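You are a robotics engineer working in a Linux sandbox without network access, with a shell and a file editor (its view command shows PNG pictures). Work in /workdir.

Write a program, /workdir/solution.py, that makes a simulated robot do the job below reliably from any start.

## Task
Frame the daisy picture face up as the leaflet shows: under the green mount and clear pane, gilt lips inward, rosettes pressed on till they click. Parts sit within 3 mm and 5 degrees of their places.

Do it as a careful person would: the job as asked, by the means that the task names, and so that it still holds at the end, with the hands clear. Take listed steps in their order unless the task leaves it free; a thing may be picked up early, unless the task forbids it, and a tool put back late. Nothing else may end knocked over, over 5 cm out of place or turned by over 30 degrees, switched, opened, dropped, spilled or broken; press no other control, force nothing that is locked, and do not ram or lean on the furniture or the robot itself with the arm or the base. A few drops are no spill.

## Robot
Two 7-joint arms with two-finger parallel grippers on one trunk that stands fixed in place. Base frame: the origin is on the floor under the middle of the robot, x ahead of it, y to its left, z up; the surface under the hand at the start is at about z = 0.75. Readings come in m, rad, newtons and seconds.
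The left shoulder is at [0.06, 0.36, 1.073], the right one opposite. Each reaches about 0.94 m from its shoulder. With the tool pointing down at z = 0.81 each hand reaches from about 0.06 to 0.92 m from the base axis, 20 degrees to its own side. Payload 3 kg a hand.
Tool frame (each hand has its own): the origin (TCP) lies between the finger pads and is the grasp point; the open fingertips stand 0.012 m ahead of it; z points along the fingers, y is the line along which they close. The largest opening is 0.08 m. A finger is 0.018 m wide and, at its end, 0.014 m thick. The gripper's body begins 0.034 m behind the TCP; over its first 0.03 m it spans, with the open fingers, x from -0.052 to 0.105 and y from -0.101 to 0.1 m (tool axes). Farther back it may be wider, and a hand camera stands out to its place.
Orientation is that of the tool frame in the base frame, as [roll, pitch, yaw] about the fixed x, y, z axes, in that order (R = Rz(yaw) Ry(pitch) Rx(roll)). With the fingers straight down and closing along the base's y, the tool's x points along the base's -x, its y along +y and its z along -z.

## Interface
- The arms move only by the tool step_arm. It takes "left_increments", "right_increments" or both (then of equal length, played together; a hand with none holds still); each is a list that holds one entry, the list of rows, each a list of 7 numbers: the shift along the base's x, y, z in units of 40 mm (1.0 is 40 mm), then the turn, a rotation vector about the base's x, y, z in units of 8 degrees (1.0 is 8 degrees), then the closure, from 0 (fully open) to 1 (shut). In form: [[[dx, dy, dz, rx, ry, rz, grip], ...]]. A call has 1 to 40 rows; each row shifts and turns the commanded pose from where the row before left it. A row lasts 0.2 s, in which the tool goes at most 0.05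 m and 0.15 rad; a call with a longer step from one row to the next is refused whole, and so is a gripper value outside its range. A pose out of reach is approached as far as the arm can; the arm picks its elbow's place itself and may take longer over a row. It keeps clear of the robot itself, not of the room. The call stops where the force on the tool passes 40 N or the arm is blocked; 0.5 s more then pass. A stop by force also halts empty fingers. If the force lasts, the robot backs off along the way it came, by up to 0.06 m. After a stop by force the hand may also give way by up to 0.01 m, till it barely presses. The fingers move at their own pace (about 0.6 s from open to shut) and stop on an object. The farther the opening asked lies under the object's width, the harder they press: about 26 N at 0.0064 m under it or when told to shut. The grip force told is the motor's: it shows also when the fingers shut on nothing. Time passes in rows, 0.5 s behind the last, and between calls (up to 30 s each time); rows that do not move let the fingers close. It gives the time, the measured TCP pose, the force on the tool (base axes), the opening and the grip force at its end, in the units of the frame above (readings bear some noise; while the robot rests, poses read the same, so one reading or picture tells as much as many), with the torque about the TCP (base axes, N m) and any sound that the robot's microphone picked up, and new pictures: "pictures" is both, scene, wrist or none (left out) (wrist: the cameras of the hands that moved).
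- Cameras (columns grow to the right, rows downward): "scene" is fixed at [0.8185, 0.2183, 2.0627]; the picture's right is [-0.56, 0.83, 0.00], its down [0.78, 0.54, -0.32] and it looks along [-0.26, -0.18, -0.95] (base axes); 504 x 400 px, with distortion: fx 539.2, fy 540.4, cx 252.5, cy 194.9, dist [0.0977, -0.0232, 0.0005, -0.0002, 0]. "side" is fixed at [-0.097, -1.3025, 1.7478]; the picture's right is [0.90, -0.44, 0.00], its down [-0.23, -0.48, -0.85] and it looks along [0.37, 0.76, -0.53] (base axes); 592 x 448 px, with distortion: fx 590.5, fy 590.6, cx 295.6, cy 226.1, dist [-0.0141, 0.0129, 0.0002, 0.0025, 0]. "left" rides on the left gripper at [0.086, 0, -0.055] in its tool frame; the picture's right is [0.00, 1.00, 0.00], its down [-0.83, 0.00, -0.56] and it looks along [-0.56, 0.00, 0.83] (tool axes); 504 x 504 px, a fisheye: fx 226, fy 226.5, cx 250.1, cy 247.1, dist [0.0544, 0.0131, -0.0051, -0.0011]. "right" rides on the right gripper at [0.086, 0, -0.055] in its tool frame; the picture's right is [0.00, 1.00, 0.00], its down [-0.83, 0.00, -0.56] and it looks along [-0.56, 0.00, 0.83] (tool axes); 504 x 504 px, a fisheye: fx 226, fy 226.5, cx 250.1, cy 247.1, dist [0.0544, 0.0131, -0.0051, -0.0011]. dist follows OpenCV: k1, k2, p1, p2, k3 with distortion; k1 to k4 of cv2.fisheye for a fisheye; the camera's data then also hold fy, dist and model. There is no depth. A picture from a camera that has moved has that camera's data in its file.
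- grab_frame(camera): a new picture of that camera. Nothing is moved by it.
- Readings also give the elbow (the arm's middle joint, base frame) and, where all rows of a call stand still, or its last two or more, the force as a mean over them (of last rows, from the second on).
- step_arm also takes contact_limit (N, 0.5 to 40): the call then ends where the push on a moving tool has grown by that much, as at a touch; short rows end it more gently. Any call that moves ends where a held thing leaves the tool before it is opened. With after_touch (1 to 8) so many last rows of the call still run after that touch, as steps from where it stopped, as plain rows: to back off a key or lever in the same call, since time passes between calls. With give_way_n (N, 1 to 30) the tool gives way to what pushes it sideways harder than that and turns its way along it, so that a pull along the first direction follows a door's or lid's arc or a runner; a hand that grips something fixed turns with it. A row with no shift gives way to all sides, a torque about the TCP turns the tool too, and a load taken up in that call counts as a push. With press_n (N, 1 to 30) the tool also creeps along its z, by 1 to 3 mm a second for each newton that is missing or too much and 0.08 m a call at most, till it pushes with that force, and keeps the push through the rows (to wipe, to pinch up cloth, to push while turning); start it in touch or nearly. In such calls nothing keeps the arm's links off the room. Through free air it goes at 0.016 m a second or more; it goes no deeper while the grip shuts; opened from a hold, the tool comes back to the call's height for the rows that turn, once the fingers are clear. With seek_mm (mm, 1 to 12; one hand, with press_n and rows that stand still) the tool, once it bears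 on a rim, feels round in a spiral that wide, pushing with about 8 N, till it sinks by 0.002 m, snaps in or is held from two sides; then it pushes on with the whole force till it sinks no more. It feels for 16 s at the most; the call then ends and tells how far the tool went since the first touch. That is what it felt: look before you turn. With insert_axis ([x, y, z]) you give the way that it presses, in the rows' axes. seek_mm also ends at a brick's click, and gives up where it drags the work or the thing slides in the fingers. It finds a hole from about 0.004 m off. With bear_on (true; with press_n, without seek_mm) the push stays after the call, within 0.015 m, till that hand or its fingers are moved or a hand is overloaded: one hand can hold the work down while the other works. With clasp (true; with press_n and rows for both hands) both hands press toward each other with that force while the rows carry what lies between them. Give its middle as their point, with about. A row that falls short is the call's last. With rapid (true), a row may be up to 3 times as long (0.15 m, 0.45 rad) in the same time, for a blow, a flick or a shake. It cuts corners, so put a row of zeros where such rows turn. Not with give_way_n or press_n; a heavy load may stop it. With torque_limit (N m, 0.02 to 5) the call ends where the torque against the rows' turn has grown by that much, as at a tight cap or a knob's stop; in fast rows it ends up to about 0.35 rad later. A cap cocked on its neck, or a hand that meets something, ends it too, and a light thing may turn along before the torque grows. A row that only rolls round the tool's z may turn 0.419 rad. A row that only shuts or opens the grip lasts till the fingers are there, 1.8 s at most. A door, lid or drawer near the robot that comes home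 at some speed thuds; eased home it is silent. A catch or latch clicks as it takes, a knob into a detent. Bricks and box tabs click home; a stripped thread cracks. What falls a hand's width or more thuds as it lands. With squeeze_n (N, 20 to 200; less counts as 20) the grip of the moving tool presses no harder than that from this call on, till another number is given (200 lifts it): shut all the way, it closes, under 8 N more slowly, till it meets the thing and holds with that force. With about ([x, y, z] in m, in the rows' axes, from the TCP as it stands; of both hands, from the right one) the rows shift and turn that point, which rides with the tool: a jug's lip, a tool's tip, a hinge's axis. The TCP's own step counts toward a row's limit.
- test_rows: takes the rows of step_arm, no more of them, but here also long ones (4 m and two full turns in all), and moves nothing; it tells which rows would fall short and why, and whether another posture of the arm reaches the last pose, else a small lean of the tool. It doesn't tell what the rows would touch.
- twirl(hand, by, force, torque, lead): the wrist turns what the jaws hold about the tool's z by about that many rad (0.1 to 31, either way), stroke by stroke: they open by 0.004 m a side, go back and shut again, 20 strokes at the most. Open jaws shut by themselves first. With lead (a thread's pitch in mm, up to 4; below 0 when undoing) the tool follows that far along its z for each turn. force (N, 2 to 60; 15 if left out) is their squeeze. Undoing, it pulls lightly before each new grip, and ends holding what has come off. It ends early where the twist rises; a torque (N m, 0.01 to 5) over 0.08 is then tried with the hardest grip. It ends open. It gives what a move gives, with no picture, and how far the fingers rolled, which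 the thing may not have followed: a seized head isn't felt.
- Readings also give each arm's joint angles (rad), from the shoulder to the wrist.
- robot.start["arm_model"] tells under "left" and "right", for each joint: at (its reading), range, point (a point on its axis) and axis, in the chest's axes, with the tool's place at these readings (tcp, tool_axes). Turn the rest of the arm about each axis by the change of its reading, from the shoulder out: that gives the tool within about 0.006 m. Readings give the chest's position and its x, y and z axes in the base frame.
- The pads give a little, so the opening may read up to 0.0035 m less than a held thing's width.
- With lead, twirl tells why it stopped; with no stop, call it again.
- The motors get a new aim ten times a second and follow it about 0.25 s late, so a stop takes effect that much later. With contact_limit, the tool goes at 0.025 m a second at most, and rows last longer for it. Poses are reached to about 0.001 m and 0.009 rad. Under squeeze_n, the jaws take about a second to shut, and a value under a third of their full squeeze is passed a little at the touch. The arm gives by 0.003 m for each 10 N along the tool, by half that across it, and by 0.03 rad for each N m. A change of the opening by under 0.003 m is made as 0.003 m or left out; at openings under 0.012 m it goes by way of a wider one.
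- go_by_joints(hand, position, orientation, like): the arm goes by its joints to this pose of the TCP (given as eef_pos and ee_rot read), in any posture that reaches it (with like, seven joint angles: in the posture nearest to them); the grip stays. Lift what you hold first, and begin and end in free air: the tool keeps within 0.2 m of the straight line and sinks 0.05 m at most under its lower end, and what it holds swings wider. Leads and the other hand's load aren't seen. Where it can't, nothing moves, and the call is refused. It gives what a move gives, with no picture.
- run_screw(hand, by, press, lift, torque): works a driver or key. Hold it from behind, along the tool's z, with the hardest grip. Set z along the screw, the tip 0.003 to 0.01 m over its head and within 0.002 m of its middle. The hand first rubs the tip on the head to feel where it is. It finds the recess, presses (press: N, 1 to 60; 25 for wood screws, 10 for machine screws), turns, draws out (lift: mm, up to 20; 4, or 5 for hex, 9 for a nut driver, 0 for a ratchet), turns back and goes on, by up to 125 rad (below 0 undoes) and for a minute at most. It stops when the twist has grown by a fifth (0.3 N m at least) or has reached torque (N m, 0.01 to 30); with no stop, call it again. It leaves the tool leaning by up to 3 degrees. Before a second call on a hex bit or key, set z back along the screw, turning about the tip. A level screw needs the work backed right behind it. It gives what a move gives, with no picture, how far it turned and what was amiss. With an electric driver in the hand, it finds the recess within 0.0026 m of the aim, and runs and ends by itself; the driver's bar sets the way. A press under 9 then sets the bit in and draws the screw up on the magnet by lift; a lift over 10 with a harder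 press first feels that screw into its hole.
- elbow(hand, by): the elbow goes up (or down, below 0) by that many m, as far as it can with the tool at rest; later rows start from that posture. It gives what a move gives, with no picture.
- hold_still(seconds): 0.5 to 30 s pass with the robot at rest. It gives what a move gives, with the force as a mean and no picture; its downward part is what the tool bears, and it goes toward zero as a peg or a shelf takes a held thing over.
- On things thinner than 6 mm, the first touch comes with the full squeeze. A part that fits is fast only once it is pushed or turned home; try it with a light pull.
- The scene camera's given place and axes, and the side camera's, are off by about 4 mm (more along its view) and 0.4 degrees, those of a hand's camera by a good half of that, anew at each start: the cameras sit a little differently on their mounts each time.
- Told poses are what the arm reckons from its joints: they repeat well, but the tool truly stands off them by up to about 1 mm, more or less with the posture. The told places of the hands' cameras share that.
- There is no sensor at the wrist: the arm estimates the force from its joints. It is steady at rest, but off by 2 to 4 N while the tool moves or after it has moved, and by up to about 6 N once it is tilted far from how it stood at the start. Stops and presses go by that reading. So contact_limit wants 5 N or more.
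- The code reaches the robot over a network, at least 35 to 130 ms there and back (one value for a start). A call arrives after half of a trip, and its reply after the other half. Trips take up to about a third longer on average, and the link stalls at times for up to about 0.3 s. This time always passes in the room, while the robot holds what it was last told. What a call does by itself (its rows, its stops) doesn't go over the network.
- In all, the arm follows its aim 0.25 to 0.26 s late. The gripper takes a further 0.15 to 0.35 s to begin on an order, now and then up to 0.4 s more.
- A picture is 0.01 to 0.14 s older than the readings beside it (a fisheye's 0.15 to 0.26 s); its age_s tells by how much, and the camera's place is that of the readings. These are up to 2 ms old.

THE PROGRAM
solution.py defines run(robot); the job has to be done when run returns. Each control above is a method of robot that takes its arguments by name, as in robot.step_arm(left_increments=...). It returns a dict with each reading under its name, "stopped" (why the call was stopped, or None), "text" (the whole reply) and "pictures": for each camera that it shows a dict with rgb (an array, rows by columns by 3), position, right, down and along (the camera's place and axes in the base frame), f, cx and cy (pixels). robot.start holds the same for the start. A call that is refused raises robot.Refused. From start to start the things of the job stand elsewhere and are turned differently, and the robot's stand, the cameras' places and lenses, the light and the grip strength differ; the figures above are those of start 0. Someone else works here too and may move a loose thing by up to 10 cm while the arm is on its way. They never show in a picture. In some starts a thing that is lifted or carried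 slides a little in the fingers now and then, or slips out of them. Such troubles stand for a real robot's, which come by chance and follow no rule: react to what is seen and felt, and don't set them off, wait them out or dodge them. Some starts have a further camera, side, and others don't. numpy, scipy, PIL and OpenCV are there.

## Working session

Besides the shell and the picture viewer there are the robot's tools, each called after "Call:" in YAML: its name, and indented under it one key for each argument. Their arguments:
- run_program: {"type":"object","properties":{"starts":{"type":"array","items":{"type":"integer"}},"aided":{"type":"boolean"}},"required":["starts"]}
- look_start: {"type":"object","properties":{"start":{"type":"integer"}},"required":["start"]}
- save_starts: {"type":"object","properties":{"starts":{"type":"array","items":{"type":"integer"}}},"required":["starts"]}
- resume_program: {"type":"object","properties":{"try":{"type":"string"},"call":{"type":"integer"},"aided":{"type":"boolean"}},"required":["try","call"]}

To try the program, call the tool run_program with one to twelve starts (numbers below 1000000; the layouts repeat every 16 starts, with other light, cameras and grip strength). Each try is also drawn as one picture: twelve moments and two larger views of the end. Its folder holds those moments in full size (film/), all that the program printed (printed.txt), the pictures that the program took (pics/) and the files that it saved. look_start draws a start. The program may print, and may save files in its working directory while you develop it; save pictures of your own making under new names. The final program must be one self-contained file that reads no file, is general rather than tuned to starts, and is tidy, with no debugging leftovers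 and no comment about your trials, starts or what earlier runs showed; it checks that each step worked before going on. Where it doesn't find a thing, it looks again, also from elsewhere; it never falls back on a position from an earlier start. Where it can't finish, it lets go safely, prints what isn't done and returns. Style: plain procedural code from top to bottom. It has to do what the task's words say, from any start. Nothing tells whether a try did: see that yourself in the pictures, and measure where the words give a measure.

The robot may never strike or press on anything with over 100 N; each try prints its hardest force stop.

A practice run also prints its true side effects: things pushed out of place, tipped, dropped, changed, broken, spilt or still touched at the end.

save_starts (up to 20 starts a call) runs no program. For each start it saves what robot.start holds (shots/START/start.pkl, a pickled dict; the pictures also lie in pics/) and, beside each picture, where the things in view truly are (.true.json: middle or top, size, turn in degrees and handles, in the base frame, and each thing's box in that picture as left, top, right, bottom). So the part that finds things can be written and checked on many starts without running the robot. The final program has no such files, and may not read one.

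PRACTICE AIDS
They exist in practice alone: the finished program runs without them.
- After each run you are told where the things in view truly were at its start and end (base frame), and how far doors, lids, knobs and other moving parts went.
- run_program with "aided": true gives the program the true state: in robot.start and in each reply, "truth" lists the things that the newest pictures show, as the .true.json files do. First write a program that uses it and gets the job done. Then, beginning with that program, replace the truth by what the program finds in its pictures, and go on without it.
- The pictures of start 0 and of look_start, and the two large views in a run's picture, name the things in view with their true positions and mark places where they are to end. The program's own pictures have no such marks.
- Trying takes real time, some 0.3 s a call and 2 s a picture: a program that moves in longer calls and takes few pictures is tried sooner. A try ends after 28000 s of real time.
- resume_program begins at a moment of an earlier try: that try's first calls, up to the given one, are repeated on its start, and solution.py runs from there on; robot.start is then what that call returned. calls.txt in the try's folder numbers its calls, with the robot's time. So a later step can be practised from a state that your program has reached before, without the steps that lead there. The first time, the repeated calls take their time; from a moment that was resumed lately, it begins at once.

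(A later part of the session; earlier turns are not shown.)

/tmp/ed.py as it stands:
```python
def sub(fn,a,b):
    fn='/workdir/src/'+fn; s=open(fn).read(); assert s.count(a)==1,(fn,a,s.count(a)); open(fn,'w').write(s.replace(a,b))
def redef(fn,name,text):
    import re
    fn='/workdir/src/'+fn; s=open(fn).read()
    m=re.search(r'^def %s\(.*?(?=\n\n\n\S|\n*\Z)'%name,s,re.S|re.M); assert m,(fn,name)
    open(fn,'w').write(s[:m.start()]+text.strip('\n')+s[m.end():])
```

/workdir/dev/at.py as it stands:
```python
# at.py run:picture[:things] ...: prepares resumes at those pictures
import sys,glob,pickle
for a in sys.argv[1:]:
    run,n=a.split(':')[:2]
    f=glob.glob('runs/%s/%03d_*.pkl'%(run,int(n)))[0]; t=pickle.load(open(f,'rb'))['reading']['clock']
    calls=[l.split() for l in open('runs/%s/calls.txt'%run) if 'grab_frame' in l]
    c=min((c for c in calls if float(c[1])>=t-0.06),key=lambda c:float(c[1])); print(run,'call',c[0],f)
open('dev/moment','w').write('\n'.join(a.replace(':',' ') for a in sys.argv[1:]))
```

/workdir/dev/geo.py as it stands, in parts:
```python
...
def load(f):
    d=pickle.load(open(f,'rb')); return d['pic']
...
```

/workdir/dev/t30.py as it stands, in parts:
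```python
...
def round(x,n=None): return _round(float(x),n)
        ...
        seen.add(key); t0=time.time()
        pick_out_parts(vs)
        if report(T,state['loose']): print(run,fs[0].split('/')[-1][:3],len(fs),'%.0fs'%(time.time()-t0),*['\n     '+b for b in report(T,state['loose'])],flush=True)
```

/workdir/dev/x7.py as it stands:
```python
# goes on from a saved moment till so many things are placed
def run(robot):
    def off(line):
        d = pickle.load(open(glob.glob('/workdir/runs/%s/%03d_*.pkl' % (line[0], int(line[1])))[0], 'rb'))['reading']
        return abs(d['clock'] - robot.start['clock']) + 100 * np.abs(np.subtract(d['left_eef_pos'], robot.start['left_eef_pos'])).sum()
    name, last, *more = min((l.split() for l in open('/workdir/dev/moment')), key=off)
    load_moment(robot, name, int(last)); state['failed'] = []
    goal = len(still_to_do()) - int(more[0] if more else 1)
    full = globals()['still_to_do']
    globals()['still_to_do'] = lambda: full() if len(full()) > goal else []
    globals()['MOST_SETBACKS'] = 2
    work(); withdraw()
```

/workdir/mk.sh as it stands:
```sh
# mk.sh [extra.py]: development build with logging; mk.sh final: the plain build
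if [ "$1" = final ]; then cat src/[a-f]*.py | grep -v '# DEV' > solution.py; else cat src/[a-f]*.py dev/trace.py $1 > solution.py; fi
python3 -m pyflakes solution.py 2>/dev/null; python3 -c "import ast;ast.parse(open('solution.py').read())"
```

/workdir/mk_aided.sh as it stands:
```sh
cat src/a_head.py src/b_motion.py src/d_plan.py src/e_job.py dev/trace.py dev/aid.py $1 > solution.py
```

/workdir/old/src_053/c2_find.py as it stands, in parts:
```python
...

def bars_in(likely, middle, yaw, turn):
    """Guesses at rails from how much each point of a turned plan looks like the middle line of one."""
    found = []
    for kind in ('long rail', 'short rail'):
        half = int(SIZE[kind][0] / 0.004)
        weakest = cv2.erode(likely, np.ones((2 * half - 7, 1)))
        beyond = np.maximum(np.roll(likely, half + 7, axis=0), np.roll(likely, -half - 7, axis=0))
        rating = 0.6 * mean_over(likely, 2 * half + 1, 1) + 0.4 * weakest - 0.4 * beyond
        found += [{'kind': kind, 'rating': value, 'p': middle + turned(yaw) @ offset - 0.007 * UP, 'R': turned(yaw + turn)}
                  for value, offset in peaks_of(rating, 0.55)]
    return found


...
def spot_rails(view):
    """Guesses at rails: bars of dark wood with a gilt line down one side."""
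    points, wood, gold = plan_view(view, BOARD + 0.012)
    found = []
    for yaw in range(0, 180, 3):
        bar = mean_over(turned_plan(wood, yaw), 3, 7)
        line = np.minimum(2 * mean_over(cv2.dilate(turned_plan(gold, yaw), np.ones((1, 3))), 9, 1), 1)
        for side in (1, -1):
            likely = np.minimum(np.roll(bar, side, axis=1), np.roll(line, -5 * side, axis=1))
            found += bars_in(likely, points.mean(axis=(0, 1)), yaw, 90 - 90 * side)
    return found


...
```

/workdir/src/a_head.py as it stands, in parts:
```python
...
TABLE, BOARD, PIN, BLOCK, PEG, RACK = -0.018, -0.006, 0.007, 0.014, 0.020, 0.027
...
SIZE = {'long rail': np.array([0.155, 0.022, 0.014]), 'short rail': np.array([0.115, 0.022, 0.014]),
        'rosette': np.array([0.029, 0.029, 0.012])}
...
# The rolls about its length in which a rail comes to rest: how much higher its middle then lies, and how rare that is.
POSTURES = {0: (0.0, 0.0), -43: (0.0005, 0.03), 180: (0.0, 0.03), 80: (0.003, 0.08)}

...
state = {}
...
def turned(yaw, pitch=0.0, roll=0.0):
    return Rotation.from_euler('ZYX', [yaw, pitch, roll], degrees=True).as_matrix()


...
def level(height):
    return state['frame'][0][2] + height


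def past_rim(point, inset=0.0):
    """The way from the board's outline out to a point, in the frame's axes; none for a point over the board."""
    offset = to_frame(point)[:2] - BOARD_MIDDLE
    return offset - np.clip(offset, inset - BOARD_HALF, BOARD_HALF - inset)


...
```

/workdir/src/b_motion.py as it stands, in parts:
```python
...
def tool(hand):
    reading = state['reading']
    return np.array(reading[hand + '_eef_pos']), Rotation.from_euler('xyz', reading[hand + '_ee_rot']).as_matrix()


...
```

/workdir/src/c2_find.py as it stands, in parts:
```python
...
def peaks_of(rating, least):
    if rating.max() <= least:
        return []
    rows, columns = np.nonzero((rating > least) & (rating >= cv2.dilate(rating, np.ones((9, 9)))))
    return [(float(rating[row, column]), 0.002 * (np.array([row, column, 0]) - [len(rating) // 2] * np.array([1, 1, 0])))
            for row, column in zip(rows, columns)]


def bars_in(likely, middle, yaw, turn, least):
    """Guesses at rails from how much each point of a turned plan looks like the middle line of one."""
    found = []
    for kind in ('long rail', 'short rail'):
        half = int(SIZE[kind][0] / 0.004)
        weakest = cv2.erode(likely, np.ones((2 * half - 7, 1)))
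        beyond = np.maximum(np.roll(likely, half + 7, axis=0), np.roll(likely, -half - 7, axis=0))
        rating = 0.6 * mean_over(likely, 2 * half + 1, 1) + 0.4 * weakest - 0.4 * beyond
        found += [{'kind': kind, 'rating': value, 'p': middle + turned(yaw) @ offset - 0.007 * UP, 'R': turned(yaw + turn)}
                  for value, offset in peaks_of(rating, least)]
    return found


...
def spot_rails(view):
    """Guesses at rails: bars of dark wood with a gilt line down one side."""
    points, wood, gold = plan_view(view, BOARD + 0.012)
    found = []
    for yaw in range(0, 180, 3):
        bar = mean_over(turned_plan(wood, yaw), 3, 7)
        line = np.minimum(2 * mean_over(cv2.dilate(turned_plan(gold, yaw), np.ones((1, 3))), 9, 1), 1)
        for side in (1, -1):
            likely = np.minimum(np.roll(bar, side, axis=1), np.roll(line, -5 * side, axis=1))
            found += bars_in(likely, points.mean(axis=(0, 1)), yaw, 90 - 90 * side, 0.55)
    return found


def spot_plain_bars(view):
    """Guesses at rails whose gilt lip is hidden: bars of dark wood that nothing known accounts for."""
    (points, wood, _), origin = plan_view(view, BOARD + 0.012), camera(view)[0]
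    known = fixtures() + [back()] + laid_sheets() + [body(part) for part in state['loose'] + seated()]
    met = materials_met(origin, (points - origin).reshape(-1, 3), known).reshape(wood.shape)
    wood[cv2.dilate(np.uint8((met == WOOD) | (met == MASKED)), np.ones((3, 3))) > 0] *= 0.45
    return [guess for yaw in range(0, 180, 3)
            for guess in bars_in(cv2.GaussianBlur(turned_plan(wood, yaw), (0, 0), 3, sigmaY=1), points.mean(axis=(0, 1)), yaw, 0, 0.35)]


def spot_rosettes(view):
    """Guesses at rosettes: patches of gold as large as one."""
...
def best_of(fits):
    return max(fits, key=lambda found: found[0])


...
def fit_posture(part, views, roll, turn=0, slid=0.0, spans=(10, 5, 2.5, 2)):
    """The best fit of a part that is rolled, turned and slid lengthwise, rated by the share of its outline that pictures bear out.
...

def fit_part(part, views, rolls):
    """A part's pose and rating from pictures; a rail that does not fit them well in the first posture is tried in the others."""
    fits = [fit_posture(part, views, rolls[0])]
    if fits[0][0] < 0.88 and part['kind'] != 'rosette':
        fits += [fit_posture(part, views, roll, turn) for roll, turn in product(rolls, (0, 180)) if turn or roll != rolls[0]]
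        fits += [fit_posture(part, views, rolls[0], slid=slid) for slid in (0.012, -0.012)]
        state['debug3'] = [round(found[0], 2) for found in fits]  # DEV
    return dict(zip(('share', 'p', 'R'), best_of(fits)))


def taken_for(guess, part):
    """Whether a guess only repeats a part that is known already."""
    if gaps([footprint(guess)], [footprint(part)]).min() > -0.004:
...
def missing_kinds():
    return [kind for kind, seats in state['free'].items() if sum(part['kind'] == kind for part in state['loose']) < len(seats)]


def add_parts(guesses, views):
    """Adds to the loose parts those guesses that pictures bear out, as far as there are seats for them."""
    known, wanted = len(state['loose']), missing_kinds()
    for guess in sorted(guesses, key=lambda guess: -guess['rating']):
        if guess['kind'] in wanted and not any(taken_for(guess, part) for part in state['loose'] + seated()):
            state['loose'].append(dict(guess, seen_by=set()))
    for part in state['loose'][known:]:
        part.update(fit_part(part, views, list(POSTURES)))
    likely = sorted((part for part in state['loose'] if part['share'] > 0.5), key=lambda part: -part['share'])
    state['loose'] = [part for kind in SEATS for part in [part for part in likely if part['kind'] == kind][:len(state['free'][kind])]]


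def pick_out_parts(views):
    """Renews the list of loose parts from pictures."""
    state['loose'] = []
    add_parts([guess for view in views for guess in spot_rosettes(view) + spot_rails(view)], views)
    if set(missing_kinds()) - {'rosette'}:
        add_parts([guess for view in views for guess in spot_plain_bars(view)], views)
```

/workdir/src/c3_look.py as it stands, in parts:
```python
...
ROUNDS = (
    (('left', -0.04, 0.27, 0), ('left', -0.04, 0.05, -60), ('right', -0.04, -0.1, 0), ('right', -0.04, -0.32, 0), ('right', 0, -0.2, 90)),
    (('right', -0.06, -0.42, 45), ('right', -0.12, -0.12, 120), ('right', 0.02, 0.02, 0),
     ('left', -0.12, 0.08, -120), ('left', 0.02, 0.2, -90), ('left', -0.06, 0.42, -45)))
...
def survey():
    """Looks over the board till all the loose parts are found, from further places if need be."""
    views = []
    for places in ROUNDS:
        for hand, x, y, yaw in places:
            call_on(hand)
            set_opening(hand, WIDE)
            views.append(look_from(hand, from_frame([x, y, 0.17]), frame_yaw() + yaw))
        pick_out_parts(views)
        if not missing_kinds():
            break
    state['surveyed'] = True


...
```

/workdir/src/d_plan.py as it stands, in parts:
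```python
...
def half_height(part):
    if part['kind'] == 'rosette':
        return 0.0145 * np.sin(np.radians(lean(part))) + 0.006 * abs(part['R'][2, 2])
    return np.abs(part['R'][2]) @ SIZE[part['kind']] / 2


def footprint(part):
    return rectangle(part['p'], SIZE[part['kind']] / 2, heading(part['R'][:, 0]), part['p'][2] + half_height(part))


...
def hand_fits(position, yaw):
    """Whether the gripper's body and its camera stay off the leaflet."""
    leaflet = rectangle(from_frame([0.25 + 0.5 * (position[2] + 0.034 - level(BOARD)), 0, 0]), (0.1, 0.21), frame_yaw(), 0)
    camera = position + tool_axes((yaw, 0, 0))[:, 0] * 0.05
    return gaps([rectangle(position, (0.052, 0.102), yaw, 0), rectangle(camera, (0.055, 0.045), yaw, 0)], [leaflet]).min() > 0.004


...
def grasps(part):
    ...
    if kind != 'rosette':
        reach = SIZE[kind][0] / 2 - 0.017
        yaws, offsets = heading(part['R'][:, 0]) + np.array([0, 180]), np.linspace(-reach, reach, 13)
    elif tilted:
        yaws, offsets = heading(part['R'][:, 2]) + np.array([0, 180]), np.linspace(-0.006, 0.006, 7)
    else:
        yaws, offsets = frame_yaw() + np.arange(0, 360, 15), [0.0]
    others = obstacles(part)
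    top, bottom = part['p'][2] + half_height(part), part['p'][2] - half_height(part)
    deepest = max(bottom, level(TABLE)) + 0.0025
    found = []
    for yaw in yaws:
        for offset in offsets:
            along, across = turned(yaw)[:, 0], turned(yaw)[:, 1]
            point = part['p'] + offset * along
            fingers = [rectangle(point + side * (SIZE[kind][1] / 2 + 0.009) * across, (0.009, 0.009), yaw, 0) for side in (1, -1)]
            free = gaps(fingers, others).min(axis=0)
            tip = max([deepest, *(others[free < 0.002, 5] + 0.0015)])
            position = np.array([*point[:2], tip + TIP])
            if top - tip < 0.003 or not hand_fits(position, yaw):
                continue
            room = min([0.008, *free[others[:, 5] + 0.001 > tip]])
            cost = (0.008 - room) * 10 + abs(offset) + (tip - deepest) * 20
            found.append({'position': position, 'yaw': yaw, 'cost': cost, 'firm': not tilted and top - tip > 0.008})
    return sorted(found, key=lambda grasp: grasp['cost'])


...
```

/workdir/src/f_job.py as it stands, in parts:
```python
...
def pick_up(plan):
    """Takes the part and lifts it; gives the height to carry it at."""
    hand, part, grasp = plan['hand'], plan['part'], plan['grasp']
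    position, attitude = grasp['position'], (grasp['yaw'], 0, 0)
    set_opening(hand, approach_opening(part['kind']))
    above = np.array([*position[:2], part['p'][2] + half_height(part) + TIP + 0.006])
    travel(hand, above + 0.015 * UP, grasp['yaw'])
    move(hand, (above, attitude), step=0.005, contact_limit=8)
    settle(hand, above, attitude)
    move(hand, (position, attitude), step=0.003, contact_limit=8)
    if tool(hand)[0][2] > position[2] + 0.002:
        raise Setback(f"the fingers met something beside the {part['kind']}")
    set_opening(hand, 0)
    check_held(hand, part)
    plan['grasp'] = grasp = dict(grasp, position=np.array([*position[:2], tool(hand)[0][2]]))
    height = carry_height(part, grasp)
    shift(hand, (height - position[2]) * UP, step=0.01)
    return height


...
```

```bash
cd /workdir && python3 - <<'E'
exec(open('/tmp/ed.py').read())
sub('c2_find.py',"def bars_in(likely, middle, yaw, turn, least):","def bars_in(likely, middle, yaw, turn):")
sub('c2_find.py',"for value, offset in peaks_of(rating, least)]","for value, offset in peaks_of(rating, 0.55)]")
sub('c2_find.py',"yaw, 90 - 90 * side, 0.55)","yaw, 90 - 90 * side)")
sub('c2_find.py',", yaw, 0, 0.35)]",", yaw, 0)]")
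sub('a_head.py',"80: (0.003, 0.08)}","80: (0.003, 0.08), -90: (0.004, 0.08)}")
redef('c2_find.py','fit_part','''
def fit_part(part, views, rolls):
    """A part's pose and rating from pictures; one that does not fit them well in the first posture is tried in the others."""
    fits = [fit_posture(part, views, rolls[0])]
    if fits[0][0] < 0.88 and part['kind'] == 'rosette':
        fits += [fit_posture(part, views, roll) for roll in rolls[1:] if roll == 180]
    elif fits[0][0] < 0.88:
        fits += [fit_posture(part, views, roll, turn) for roll, turn in product(rolls, (0, 180)) if turn or roll != rolls[0]]
        fits += [fit_posture(part, views, rolls[0], slid=slid) for slid in (0.012, -0.012)]
    state['debug3'] = [round(found[0], 2) for found in fits]  # DEV
    return dict(zip(('share', 'p', 'R'), best_of(fits)))
''')
redef('c2_find.py','pick_out_parts','''
def pick_out_parts(views, last_seen):
    """Renews the list of loose parts from pictures; one that is missing may still lie, half hidden, where it was last seen."""
    state['loose'] = []
    add_parts([guess for view in views for guess in spot_rosettes(view) + spot_rails(view)], views)
    if set(missing_kinds()) - {'rosette'}:
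        add_parts([guess for view in views for guess in spot_plain_bars(view)], views)
    add_parts([dict(part, rating=0.7) for part in last_seen], views)
''')
sub('c3_look.py',"""    views = []
    for places in ROUNDS:""","""    views, last_seen = [], state['loose']
    for places in ROUNDS:""")
sub('c3_look.py',"pick_out_parts(views)","pick_out_parts(views, last_seen)")
sub('c2_find.py',"        if guess['kind'] in wanted and not any(","        nearby = np.linalg.norm(past_rim(guess['p'])) < 0.2\n        if guess['kind'] in wanted and nearby and not any(")
sub('d_plan.py',"""    top, bottom = part['p'][2] + half_height(part), part['p'][2] - half_height(part)
    deepest = max(bottom, level(TABLE)) + 0.0025
    found = []
    for yaw in yaws:
        for offset in offsets:
            along, across = turned(yaw)[:, 0], turned(yaw)[:, 1]
            point = part['p'] + offset * along
""","""    found = []
    for yaw, offset in product(yaws, offsets):
            along, across = turned(yaw)[:, 0], turned(yaw)[:, 1]
            point = part['p'] + offset * along
            bottom, top = heights_at(part, point)
            deepest = max(bottom, level(TABLE)) + 0.0025
""")
s=open('src/d_plan.py').read()
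a=s.index("            along, across = turned(yaw)[:, 0], turned(yaw)[:, 1]\n            point = part"); b=s.index("    return sorted(found, key=lambda grasp")
s=s[:a]+''.join(l[4:] for l in s[a:b].splitlines(True))+s[b:]
open('src/d_plan.py','w').write(s)
sub('d_plan.py',"def footprint(part):",'''def heights_at(part, point):
    """How high a part's underside and its top lie at a place along it."""
    if part['kind'] == 'rosette':
        return part['p'][2] - half_height(part), part['p'][2] + half_height(part)
    along, half = part['R'][:, 0], np.abs(part['R'][2, 1:]) @ SIZE[part['kind']][1:] / 2
    middle = part['p'][2] + (point - part['p'])[:2] @ along[:2] * along[2]
    return middle - half, middle + half


def footprint(part):''')
sub('d_plan.py',"""        found.append({'position': position, 'yaw': yaw, 'cost': cost, 'firm': not tilted and top - tip > 0.008})""",
"""        found.append({'position': position, 'yaw': yaw, 'cost': cost, 'depth': top - tip, 'firm': not tilted and top - tip > 0.008})""")
sub('f_job.py',"    if tool(hand)[0][2] > position[2] + 0.002:\n","    if tool(hand)[0][2] > position[2] + max(0.002, grasp['depth'] - 0.009):\n")
E
sed -i "s/pick_out_parts(vs)/pick_out_parts(vs,state['loose'])/" dev/t30.py; sed -n '/^def grasps/,/return sorted/p' src/d_plan.py; sh mk.sh;  (timeout 570 python3 dev/t30.py 054_start0:38 054_start1:38 054_start2 054_start6 > /tmp/o1 2>&1 &  timeout 570 python3 dev/t30.py 054_start8 054_start9 054_start10 054_start7 > /tmp/o2 2>&1; wait); cat /tmp/o1 /tmp/o2 | cut -c1-190
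```

```text
def grasps(part):
    """The ways to take a part from above, best first.

    A firm grasp holds a level part deeply enough to seat it or pass it on; any other only serves to lay it down afresh.
    """
    kind, tilted = part['kind'], is_tilted(part)
    if kind != 'rosette':
        reach = SIZE[kind][0] / 2 - 0.017
        yaws, offsets = heading(part['R'][:, 0]) + np.array([0, 180]), np.linspace(-reach, reach, 13)
    elif tilted:
        yaws, offsets = heading(part['R'][:, 2]) + np.array([0, 180]), np.linspace(-0.006, 0.006, 7)
    else:
        yaws, offsets = frame_yaw() + np.arange(0, 360, 15), [0.0]
    others = obstacles(part)
    found = []
    for yaw, offset in product(yaws, offsets):
        along, across = turned(yaw)[:, 0], turned(yaw)[:, 1]
        point = part['p'] + offset * along
        bottom, top = heights_at(part, point)
        deepest = max(bottom, level(TABLE)) + 0.0025
        fingers = [rectangle(point + side * (SIZE[kind][1] / 2 + 0.009) * across, (0.009, 0.009), yaw, 0) for side in (1, -1)]
        free = gaps(fingers, others).min(axis=0)
        tip = max([deepest, *(others[free < 0.002, 5] + 0.0015)])
        position = np.array([*point[:2], tip + TIP])
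        if top - tip < 0.003 or not hand_fits(position, yaw):
            continue
        room = min([0.008, *free[others[:, 5] + 0.001 > tip]])
        cost = (0.008 - room) * 10 + abs(offset) + (tip - deepest) * 20
        found.append({'position': position, 'yaw': yaw, 'cost': cost, 'depth': top - tip, 'firm': not tilted and top - tip > 0.008})
    return sorted(found, key=lambda grasp: grasp['cost'])
054_start0 038 11 62s 
     ok long rail [-94, -171, 12] yaw 136 tilt 38 sh 0.63[0.63, 0.3, 0.6, 0.39, 0.52, 0.38, 0.26, 0.1, 0.36, 0.41, 0.46, 0.63]
054_start1 038 11 72s 
     WRONG long rail [-45, -97, 15] yaw 51 tilt 90: off [-1, 0, 1] dyaw 180 lean 92 sh 0.51[0.24, 0.36, 0.2, -0.75, 0.33, 0.03, 0.09, 0.08, 0.51, -0.73, 0.23, 0.26]
054_start2 026 5 91s 
     ok long rail [46, -69, 13] yaw -92 tilt 180 sh 0.63[0.23, 0.36, 0.34, 0.52, 0.63, 0.14, -0.73, -0.78, 0.28, 0.48, 0.22, 0.22]
054_start2 040 5 53s 
     WRONG long rail [-20, -65, 19] yaw 176 tilt 176: off [2, 0, -2] dyaw 180 lean 26 sh 0.79[0.78, 0.18, 0.75, 0.52, 0.12, 0.76, -0.68, -0.87, 0.54, 0.63, 0.79, 0.23]
054_start2 102 5 6s 
     ok rosette [-112, 124, 0] yaw -3 tilt 180 sh 0.50[0.5, 0.5]
054_start2 116 5 5s 
     ok rosette [-112, 125, 0] yaw -3 tilt 180 sh 0.55[0.51, 0.55]
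054_start8 026 5 64s 
     ok long rail [60, -338, 0] yaw 67 tilt 46 sh 0.51[0.23, 0.48, 0.43, 0.51, 0.44, 0.31, 0.27, 0.23, 0.45, 0.45, 0.23, 0.19]
054_start8 038 5 48s 
     WRONG rosette [-107, 270, -1] yaw -179 tilt 0: off [1, 0, 1] dyaw 0 lean 180 sh 0.90[0.88, 0.9]
054_start8 074 5 8s 
     WRONG rosette [-70, 90, 21] yaw -145 tilt 0: off [0, 0, -2] dyaw 0 lean 180 sh 0.85[0.84, 0.85]
054_start8 094 5 4s 
     WRONG rosette [-109, 269, -1] yaw -179 tilt 0: off [1, -1, 1] dyaw 0 lean 180 sh 0.89[0.87, 0.89]
054_start9 085 5 8s 
     WRONG rosette [-68, 89, 21] yaw -102 tilt 0: off [-1, 1, -4] dyaw 0 lean 147 sh 0.76[0.69, 0.76]
054_start9 096 5 4s 
     WRONG rosette [4, -120, 4] yaw 135 tilt 18: off [0, 1, -4] dyaw 0 lean 180 sh 0.93[0.86, 0.93]
```

```bash
cd /workdir && python3 - <<'E'
exec(open('/tmp/ed.py').read())
redef('c2_find.py','fit_part','''
def fit_part(part, views, rolls):
    """A part's pose and rating from pictures; a rail that does not fit them well in the first posture is tried in the others."""
    fits = [fit_posture(part, views, rolls[0])]
    if fits[0][0] < 0.88 and part['kind'] != 'rosette':
        fits += [fit_posture(part, views, roll, turn) for roll, turn in product(rolls, (0, 180)) if turn or roll != rolls[0]]
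        fits += [fit_posture(part, views, rolls[0], slid=slid) for slid in (0.012, -0.012)]
        share, point, axes = best_of(fits)
        if 0.3 < share < 0.7:
            fits += [fit_posture(dict(part, p=point, R=axes), views, roll, turn) for roll, turn in product(rolls, (0, 180))]
    state['debug3'] = [round(found[0], 2) for found in fits]  # DEV
    return dict(zip(('share', 'p', 'R'), best_of(fits)))
''')
E
python3 - <<'E'
import pickle,glob,cv2,numpy as np
ims=[]
for r,ns in (('054_start2',(102,103,107)),('054_start8',(28,29,30))):
    row=[]
    for n in ns:
        d=pickle.load(open(glob.glob('/workdir/runs/%s/%03d_*.pkl'%(r,n))[0],'rb')); im=d['pic']['rgb'][:,:,::-1].copy(); im=(255*(im/255.)**0.75).astype(np.uint8); cv2.putText(im,'%s %d'%(r,n),(2,14),0,0.5,(0,255,255)); row.append(im)
    ims.append(np.hstack(row))
cv2.imwrite('/tmp/a.png',np.vstack(ims))
E
(timeout 570 python3 dev/t30.py 054_start1:38 054_start2:26  > /tmp/o1 2>&1 &  timeout 570 python3 dev/t30.py 054_start8:26 054_start0:38 > /tmp/o2 2>&1; wait); cat /tmp/o1 /tmp/o2 | cut -c1-230
```

```text
054_start1 038 11 99s 
     ok long rail [-45, -97, 15] yaw 51 tilt 90 sh 0.76[0.24, 0.36, 0.2, -0.75, 0.33, 0.03, 0.09, 0.08, 0.51, -0.73, 0.23, 0.26, 0.25, 0.19, 0.29, 0.38, 0.3, 0.23, 0.13, 0.12, 0.62, 0.76]
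054_start2 026 5 104s 
     ok long rail [46, -69, 13] yaw -92 tilt 180 sh 0.67[0.23, 0.36, 0.34, 0.52, 0.63, 0.14, -0.73, -0.78, 0.28, 0.48, 0.22, 0.22, 0.1, 0.36, 0.36, 0.55, 0.67, 0.07, -0.7, -0.78, 0.34, 0.59]
054_start8 026 5 81s 
     ok long rail [60, -338, 0] yaw 67 tilt 46 sh 0.76[0.23, 0.48, 0.43, 0.51, 0.44, 0.31, 0.27, 0.23, 0.45, 0.45, 0.23, 0.19, 0.58, 0.26, 0.76, 0.59, 0.54, 0.47, 0.33, 0.28, 0.56, 0.51]
054_start0 038 11 71s 
     ok long rail [-94, -171, 12] yaw 136 tilt 38 sh 0.73[0.63, 0.3, 0.6, 0.39, 0.52, 0.38, 0.26, 0.1, 0.36, 0.41, 0.46, 0.63, 0.73, 0.33, 0.73, 0.35, 0.29, 0.54, 0.08, 0.15, 0.59, 0.63]
```

View /tmp/a.png

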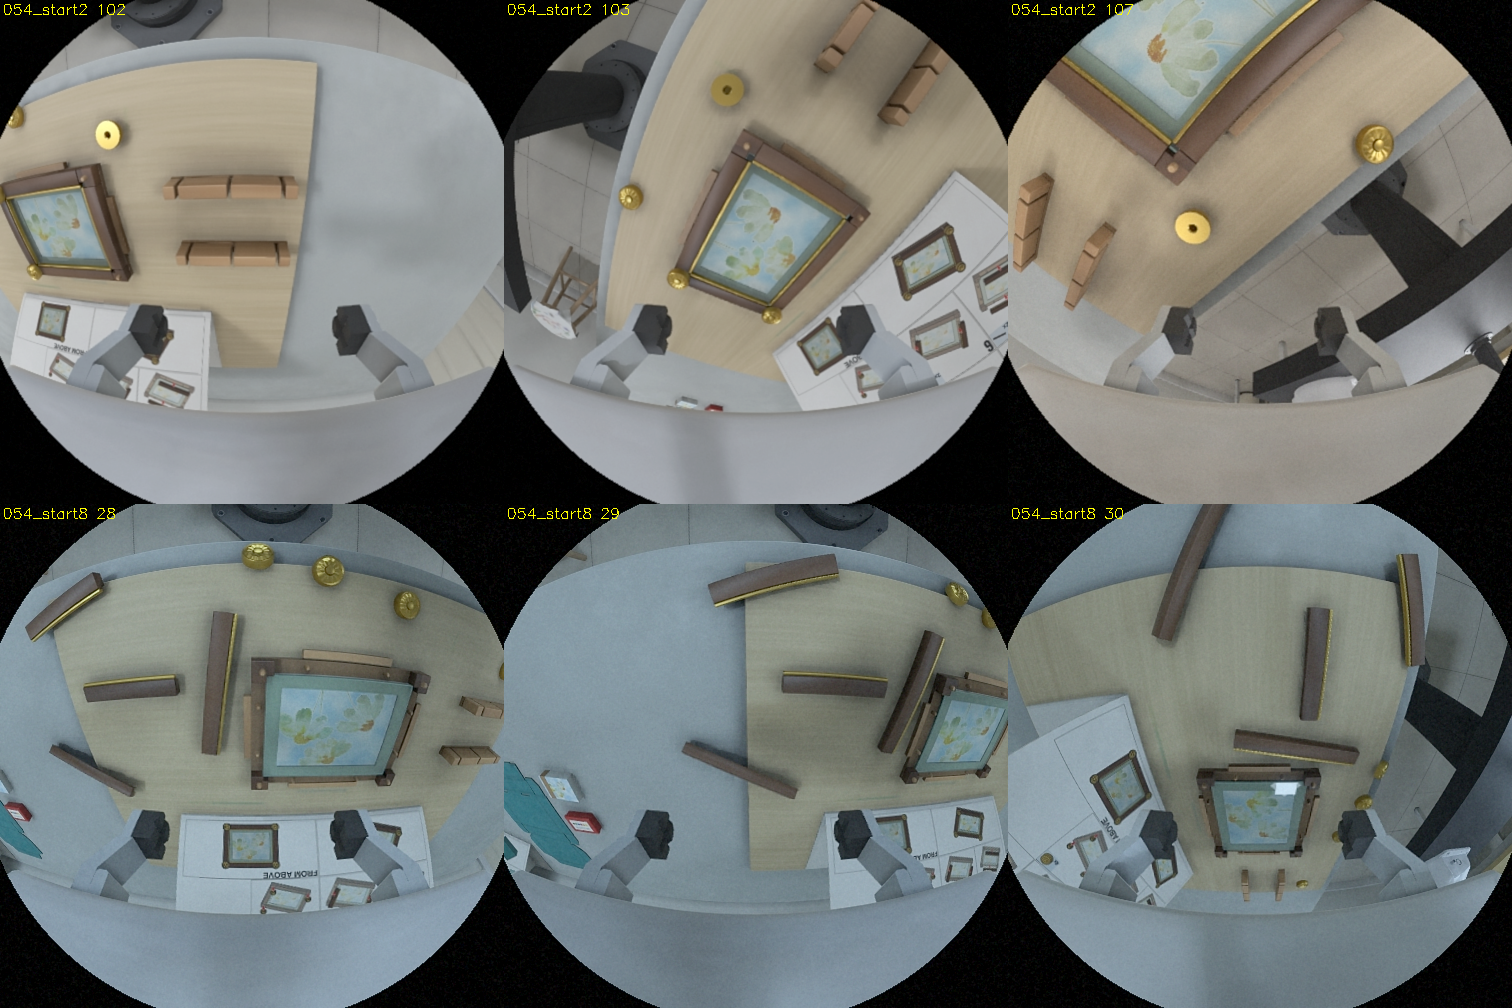

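```bash
cd /workdir && python3 - <<'E'
exec(open('/tmp/ed.py').read())
sub('c2_find.py',"""    likely = sorted((part for part in state['loose'] if part['share'] > 0.5), key=lambda part: -part['share'])
""","""    likely = [part for part in state['loose'] if part['share'] > (0.4 if part['kind'] == 'rosette' else 0.5)]
    likely.sort(key=lambda part: -part['share'])
""")
E
python3 dev/at.py 054_start0:37:3 054_start1:37:1; sh mk.sh "dev/x4.py dev/x7.py"
```

```text
054_start0 call 262 runs/054_start0/037_check_frame.pkl
054_start1 call 263 runs/054_start1/037_check_frame.pkl
```

Call:
resume_program:
  try: "054_start0"
  call: 262
  aided: true

```text
start 0: the program ran to its end; ended at 810 s after 158 calls; force stops 0; side effects: none; picture: runs/055_start0/film.png
truly, at the start (base frame, m): frame back middle [0.625, -0.03, 0.775], turned -90.0 degrees; finished daisy picture middle [0.615, 0.169, 0.851], turned 90.0 degrees; window mount middle [0.615, 0.224, 0.851], turned -90.0 degrees; acrylic pane middle [0.615, 0.269, 0.851], turned 90.0 degrees; long frame rail middle [0.68, -0.265, 0.769], turned -90.0 degrees; long frame rail middle [0.518, -0.358, 0.769], turned 176.0 degrees; short frame rail middle [0.563, -0.221, 0.769], turned -100.0 degrees; short frame rail middle [0.515, -0.265, 0.769], turned -90.0 degrees; corner rosette middle [0.446, 0.095, 0.763], turned -108.0 degrees; corner rosette middle [0.447, -0.065, 0.764], turned 141.0 degrees; corner rosette middle [0.634, -0.236, 0.768], turned 4.0 degrees; corner rosette middle [0.467, -0.182, 0.768], turned 103.0 degrees; framing drawing board middle [0.715, -0.03, 0.773], turned -90.0 degrees; leaflet middle [0.872, -0.03, 0.895], turned -90.0 degrees
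truly, at the end (base frame, m): frame back middle [0.625, -0.03, 0.775], turned -90.0 degrees; finished daisy picture middle [0.625, -0.031, 0.769], turned -90.0 degrees; window mount middle [0.625, -0.031, 0.771], turned -90.0 degrees; acrylic pane middle [0.626, -0.031, 0.773], turned -90.0 degrees; long frame rail middle [0.694, -0.031, 0.775], turned -90.0 degrees; long frame rail middle [0.556, -0.031, 0.775], turned 90.0 degrees; short frame rail middle [0.626, -0.119, 0.775], turned 180.0 degrees; short frame rail middle [0.626, 0.059, 0.775], turned 1.0 degrees; corner rosette middle [0.446, 0.095, 0.763], turned -108.0 degrees; corner rosette middle [0.447, -0.065, 0.764], turned 142.0 degrees; corner rosette middle [0.634, -0.236, 0.768], turned 4.0 degrees; corner rosette middle [0.467, -0.182, 0.768], turned 103.0 degrees
```

Call:
resume_program:
  try: "054_start1"
  call: 263
  aided: true

```text
start 1: the program ran to its end; ended at 833 s after 155 calls; force stops 0; side effects: none; picture: runs/056_start1/film.png
truly, at the start (base frame, m): frame back middle [0.525, 0.02, 0.775], turned -90.0 degrees; finished daisy picture middle [0.515, 0.219, 0.851], turned 90.0 degrees; window mount middle [0.515, 0.274, 0.851], turned -90.0 degrees; acrylic pane middle [0.515, 0.319, 0.851], turned 90.0 degrees; long frame rail middle [0.649, -0.228, 0.769], turned 171.0 degrees; long frame rail middle [0.545, -0.119, 0.769], turned 4.0 degrees; short frame rail middle [0.47, -0.215, 0.769], turned -90.0 degrees; short frame rail middle [0.381, -0.194, 0.769], turned 125.0 degrees; corner rosette middle [0.365, 0.166, 0.768], turned 109.0 degrees; corner rosette middle [0.349, 0.069, 0.765], turned -86.0 degrees; corner rosette middle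 [0.367, -0.007, 0.768], turned -172.0 degrees; corner rosette middle [0.375, -0.075, 0.768], turned -132.0 degrees; framing drawing board middle [0.615, 0.02, 0.773], turned -90.0 degrees; leaflet middle [0.772, 0.02, 0.895], turned -90.0 degrees
truly, at the end (base frame, m): frame back middle [0.525, 0.02, 0.775], turned -90.0 degrees; finished daisy picture middle [0.525, 0.019, 0.769], turned -90.0 degrees; window mount middle [0.525, 0.019, 0.771], turned -90.0 degrees; acrylic pane middle [0.526, 0.019, 0.773], turned -90.0 degrees; long frame rail middle [0.594, 0.02, 0.775], turned -90.0 degrees; long frame rail middle [0.456, 0.02, 0.775], turned 90.0 degrees; short frame rail middle [0.47, -0.215, 0.769], turned -90.0 degrees; short frame rail middle [0.381, -0.194, 0.769], turned 125.0 degrees; corner rosette middle [0.365, 0.166, 0.768], turned 109.0 degrees; corner rosette middle [0.348, 0.069, 0.765], turned -85.0 degrees; corner rosette middle [0.367, -0.007, 0.768], turned -172.0 degrees; corner rosette middle [0.375, -0.075, 0.768], turned -132.0 degrees; daisy card set middle [0.64, -0.657, 0.759], turned -93.0 degrees; teal gift box left front ear middle [0.659, -0.759, 0.751], turned to 0.0 degrees (shut 90.0, open 0.0)
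truly, parts that move: teal gift box left front ear turns from 90 (shut) to 0 (open) degrees: 0 at the start, 0 to 0 on the way, 0 at the end
Setback: the part slipped out of the fingers
```

```bash
cd /workdir && cp -r src old/src_056 && sh mk.sh && df -h . | tail -1
```

```text
/dev/vda        252G  9.5G   72G  12% /
```

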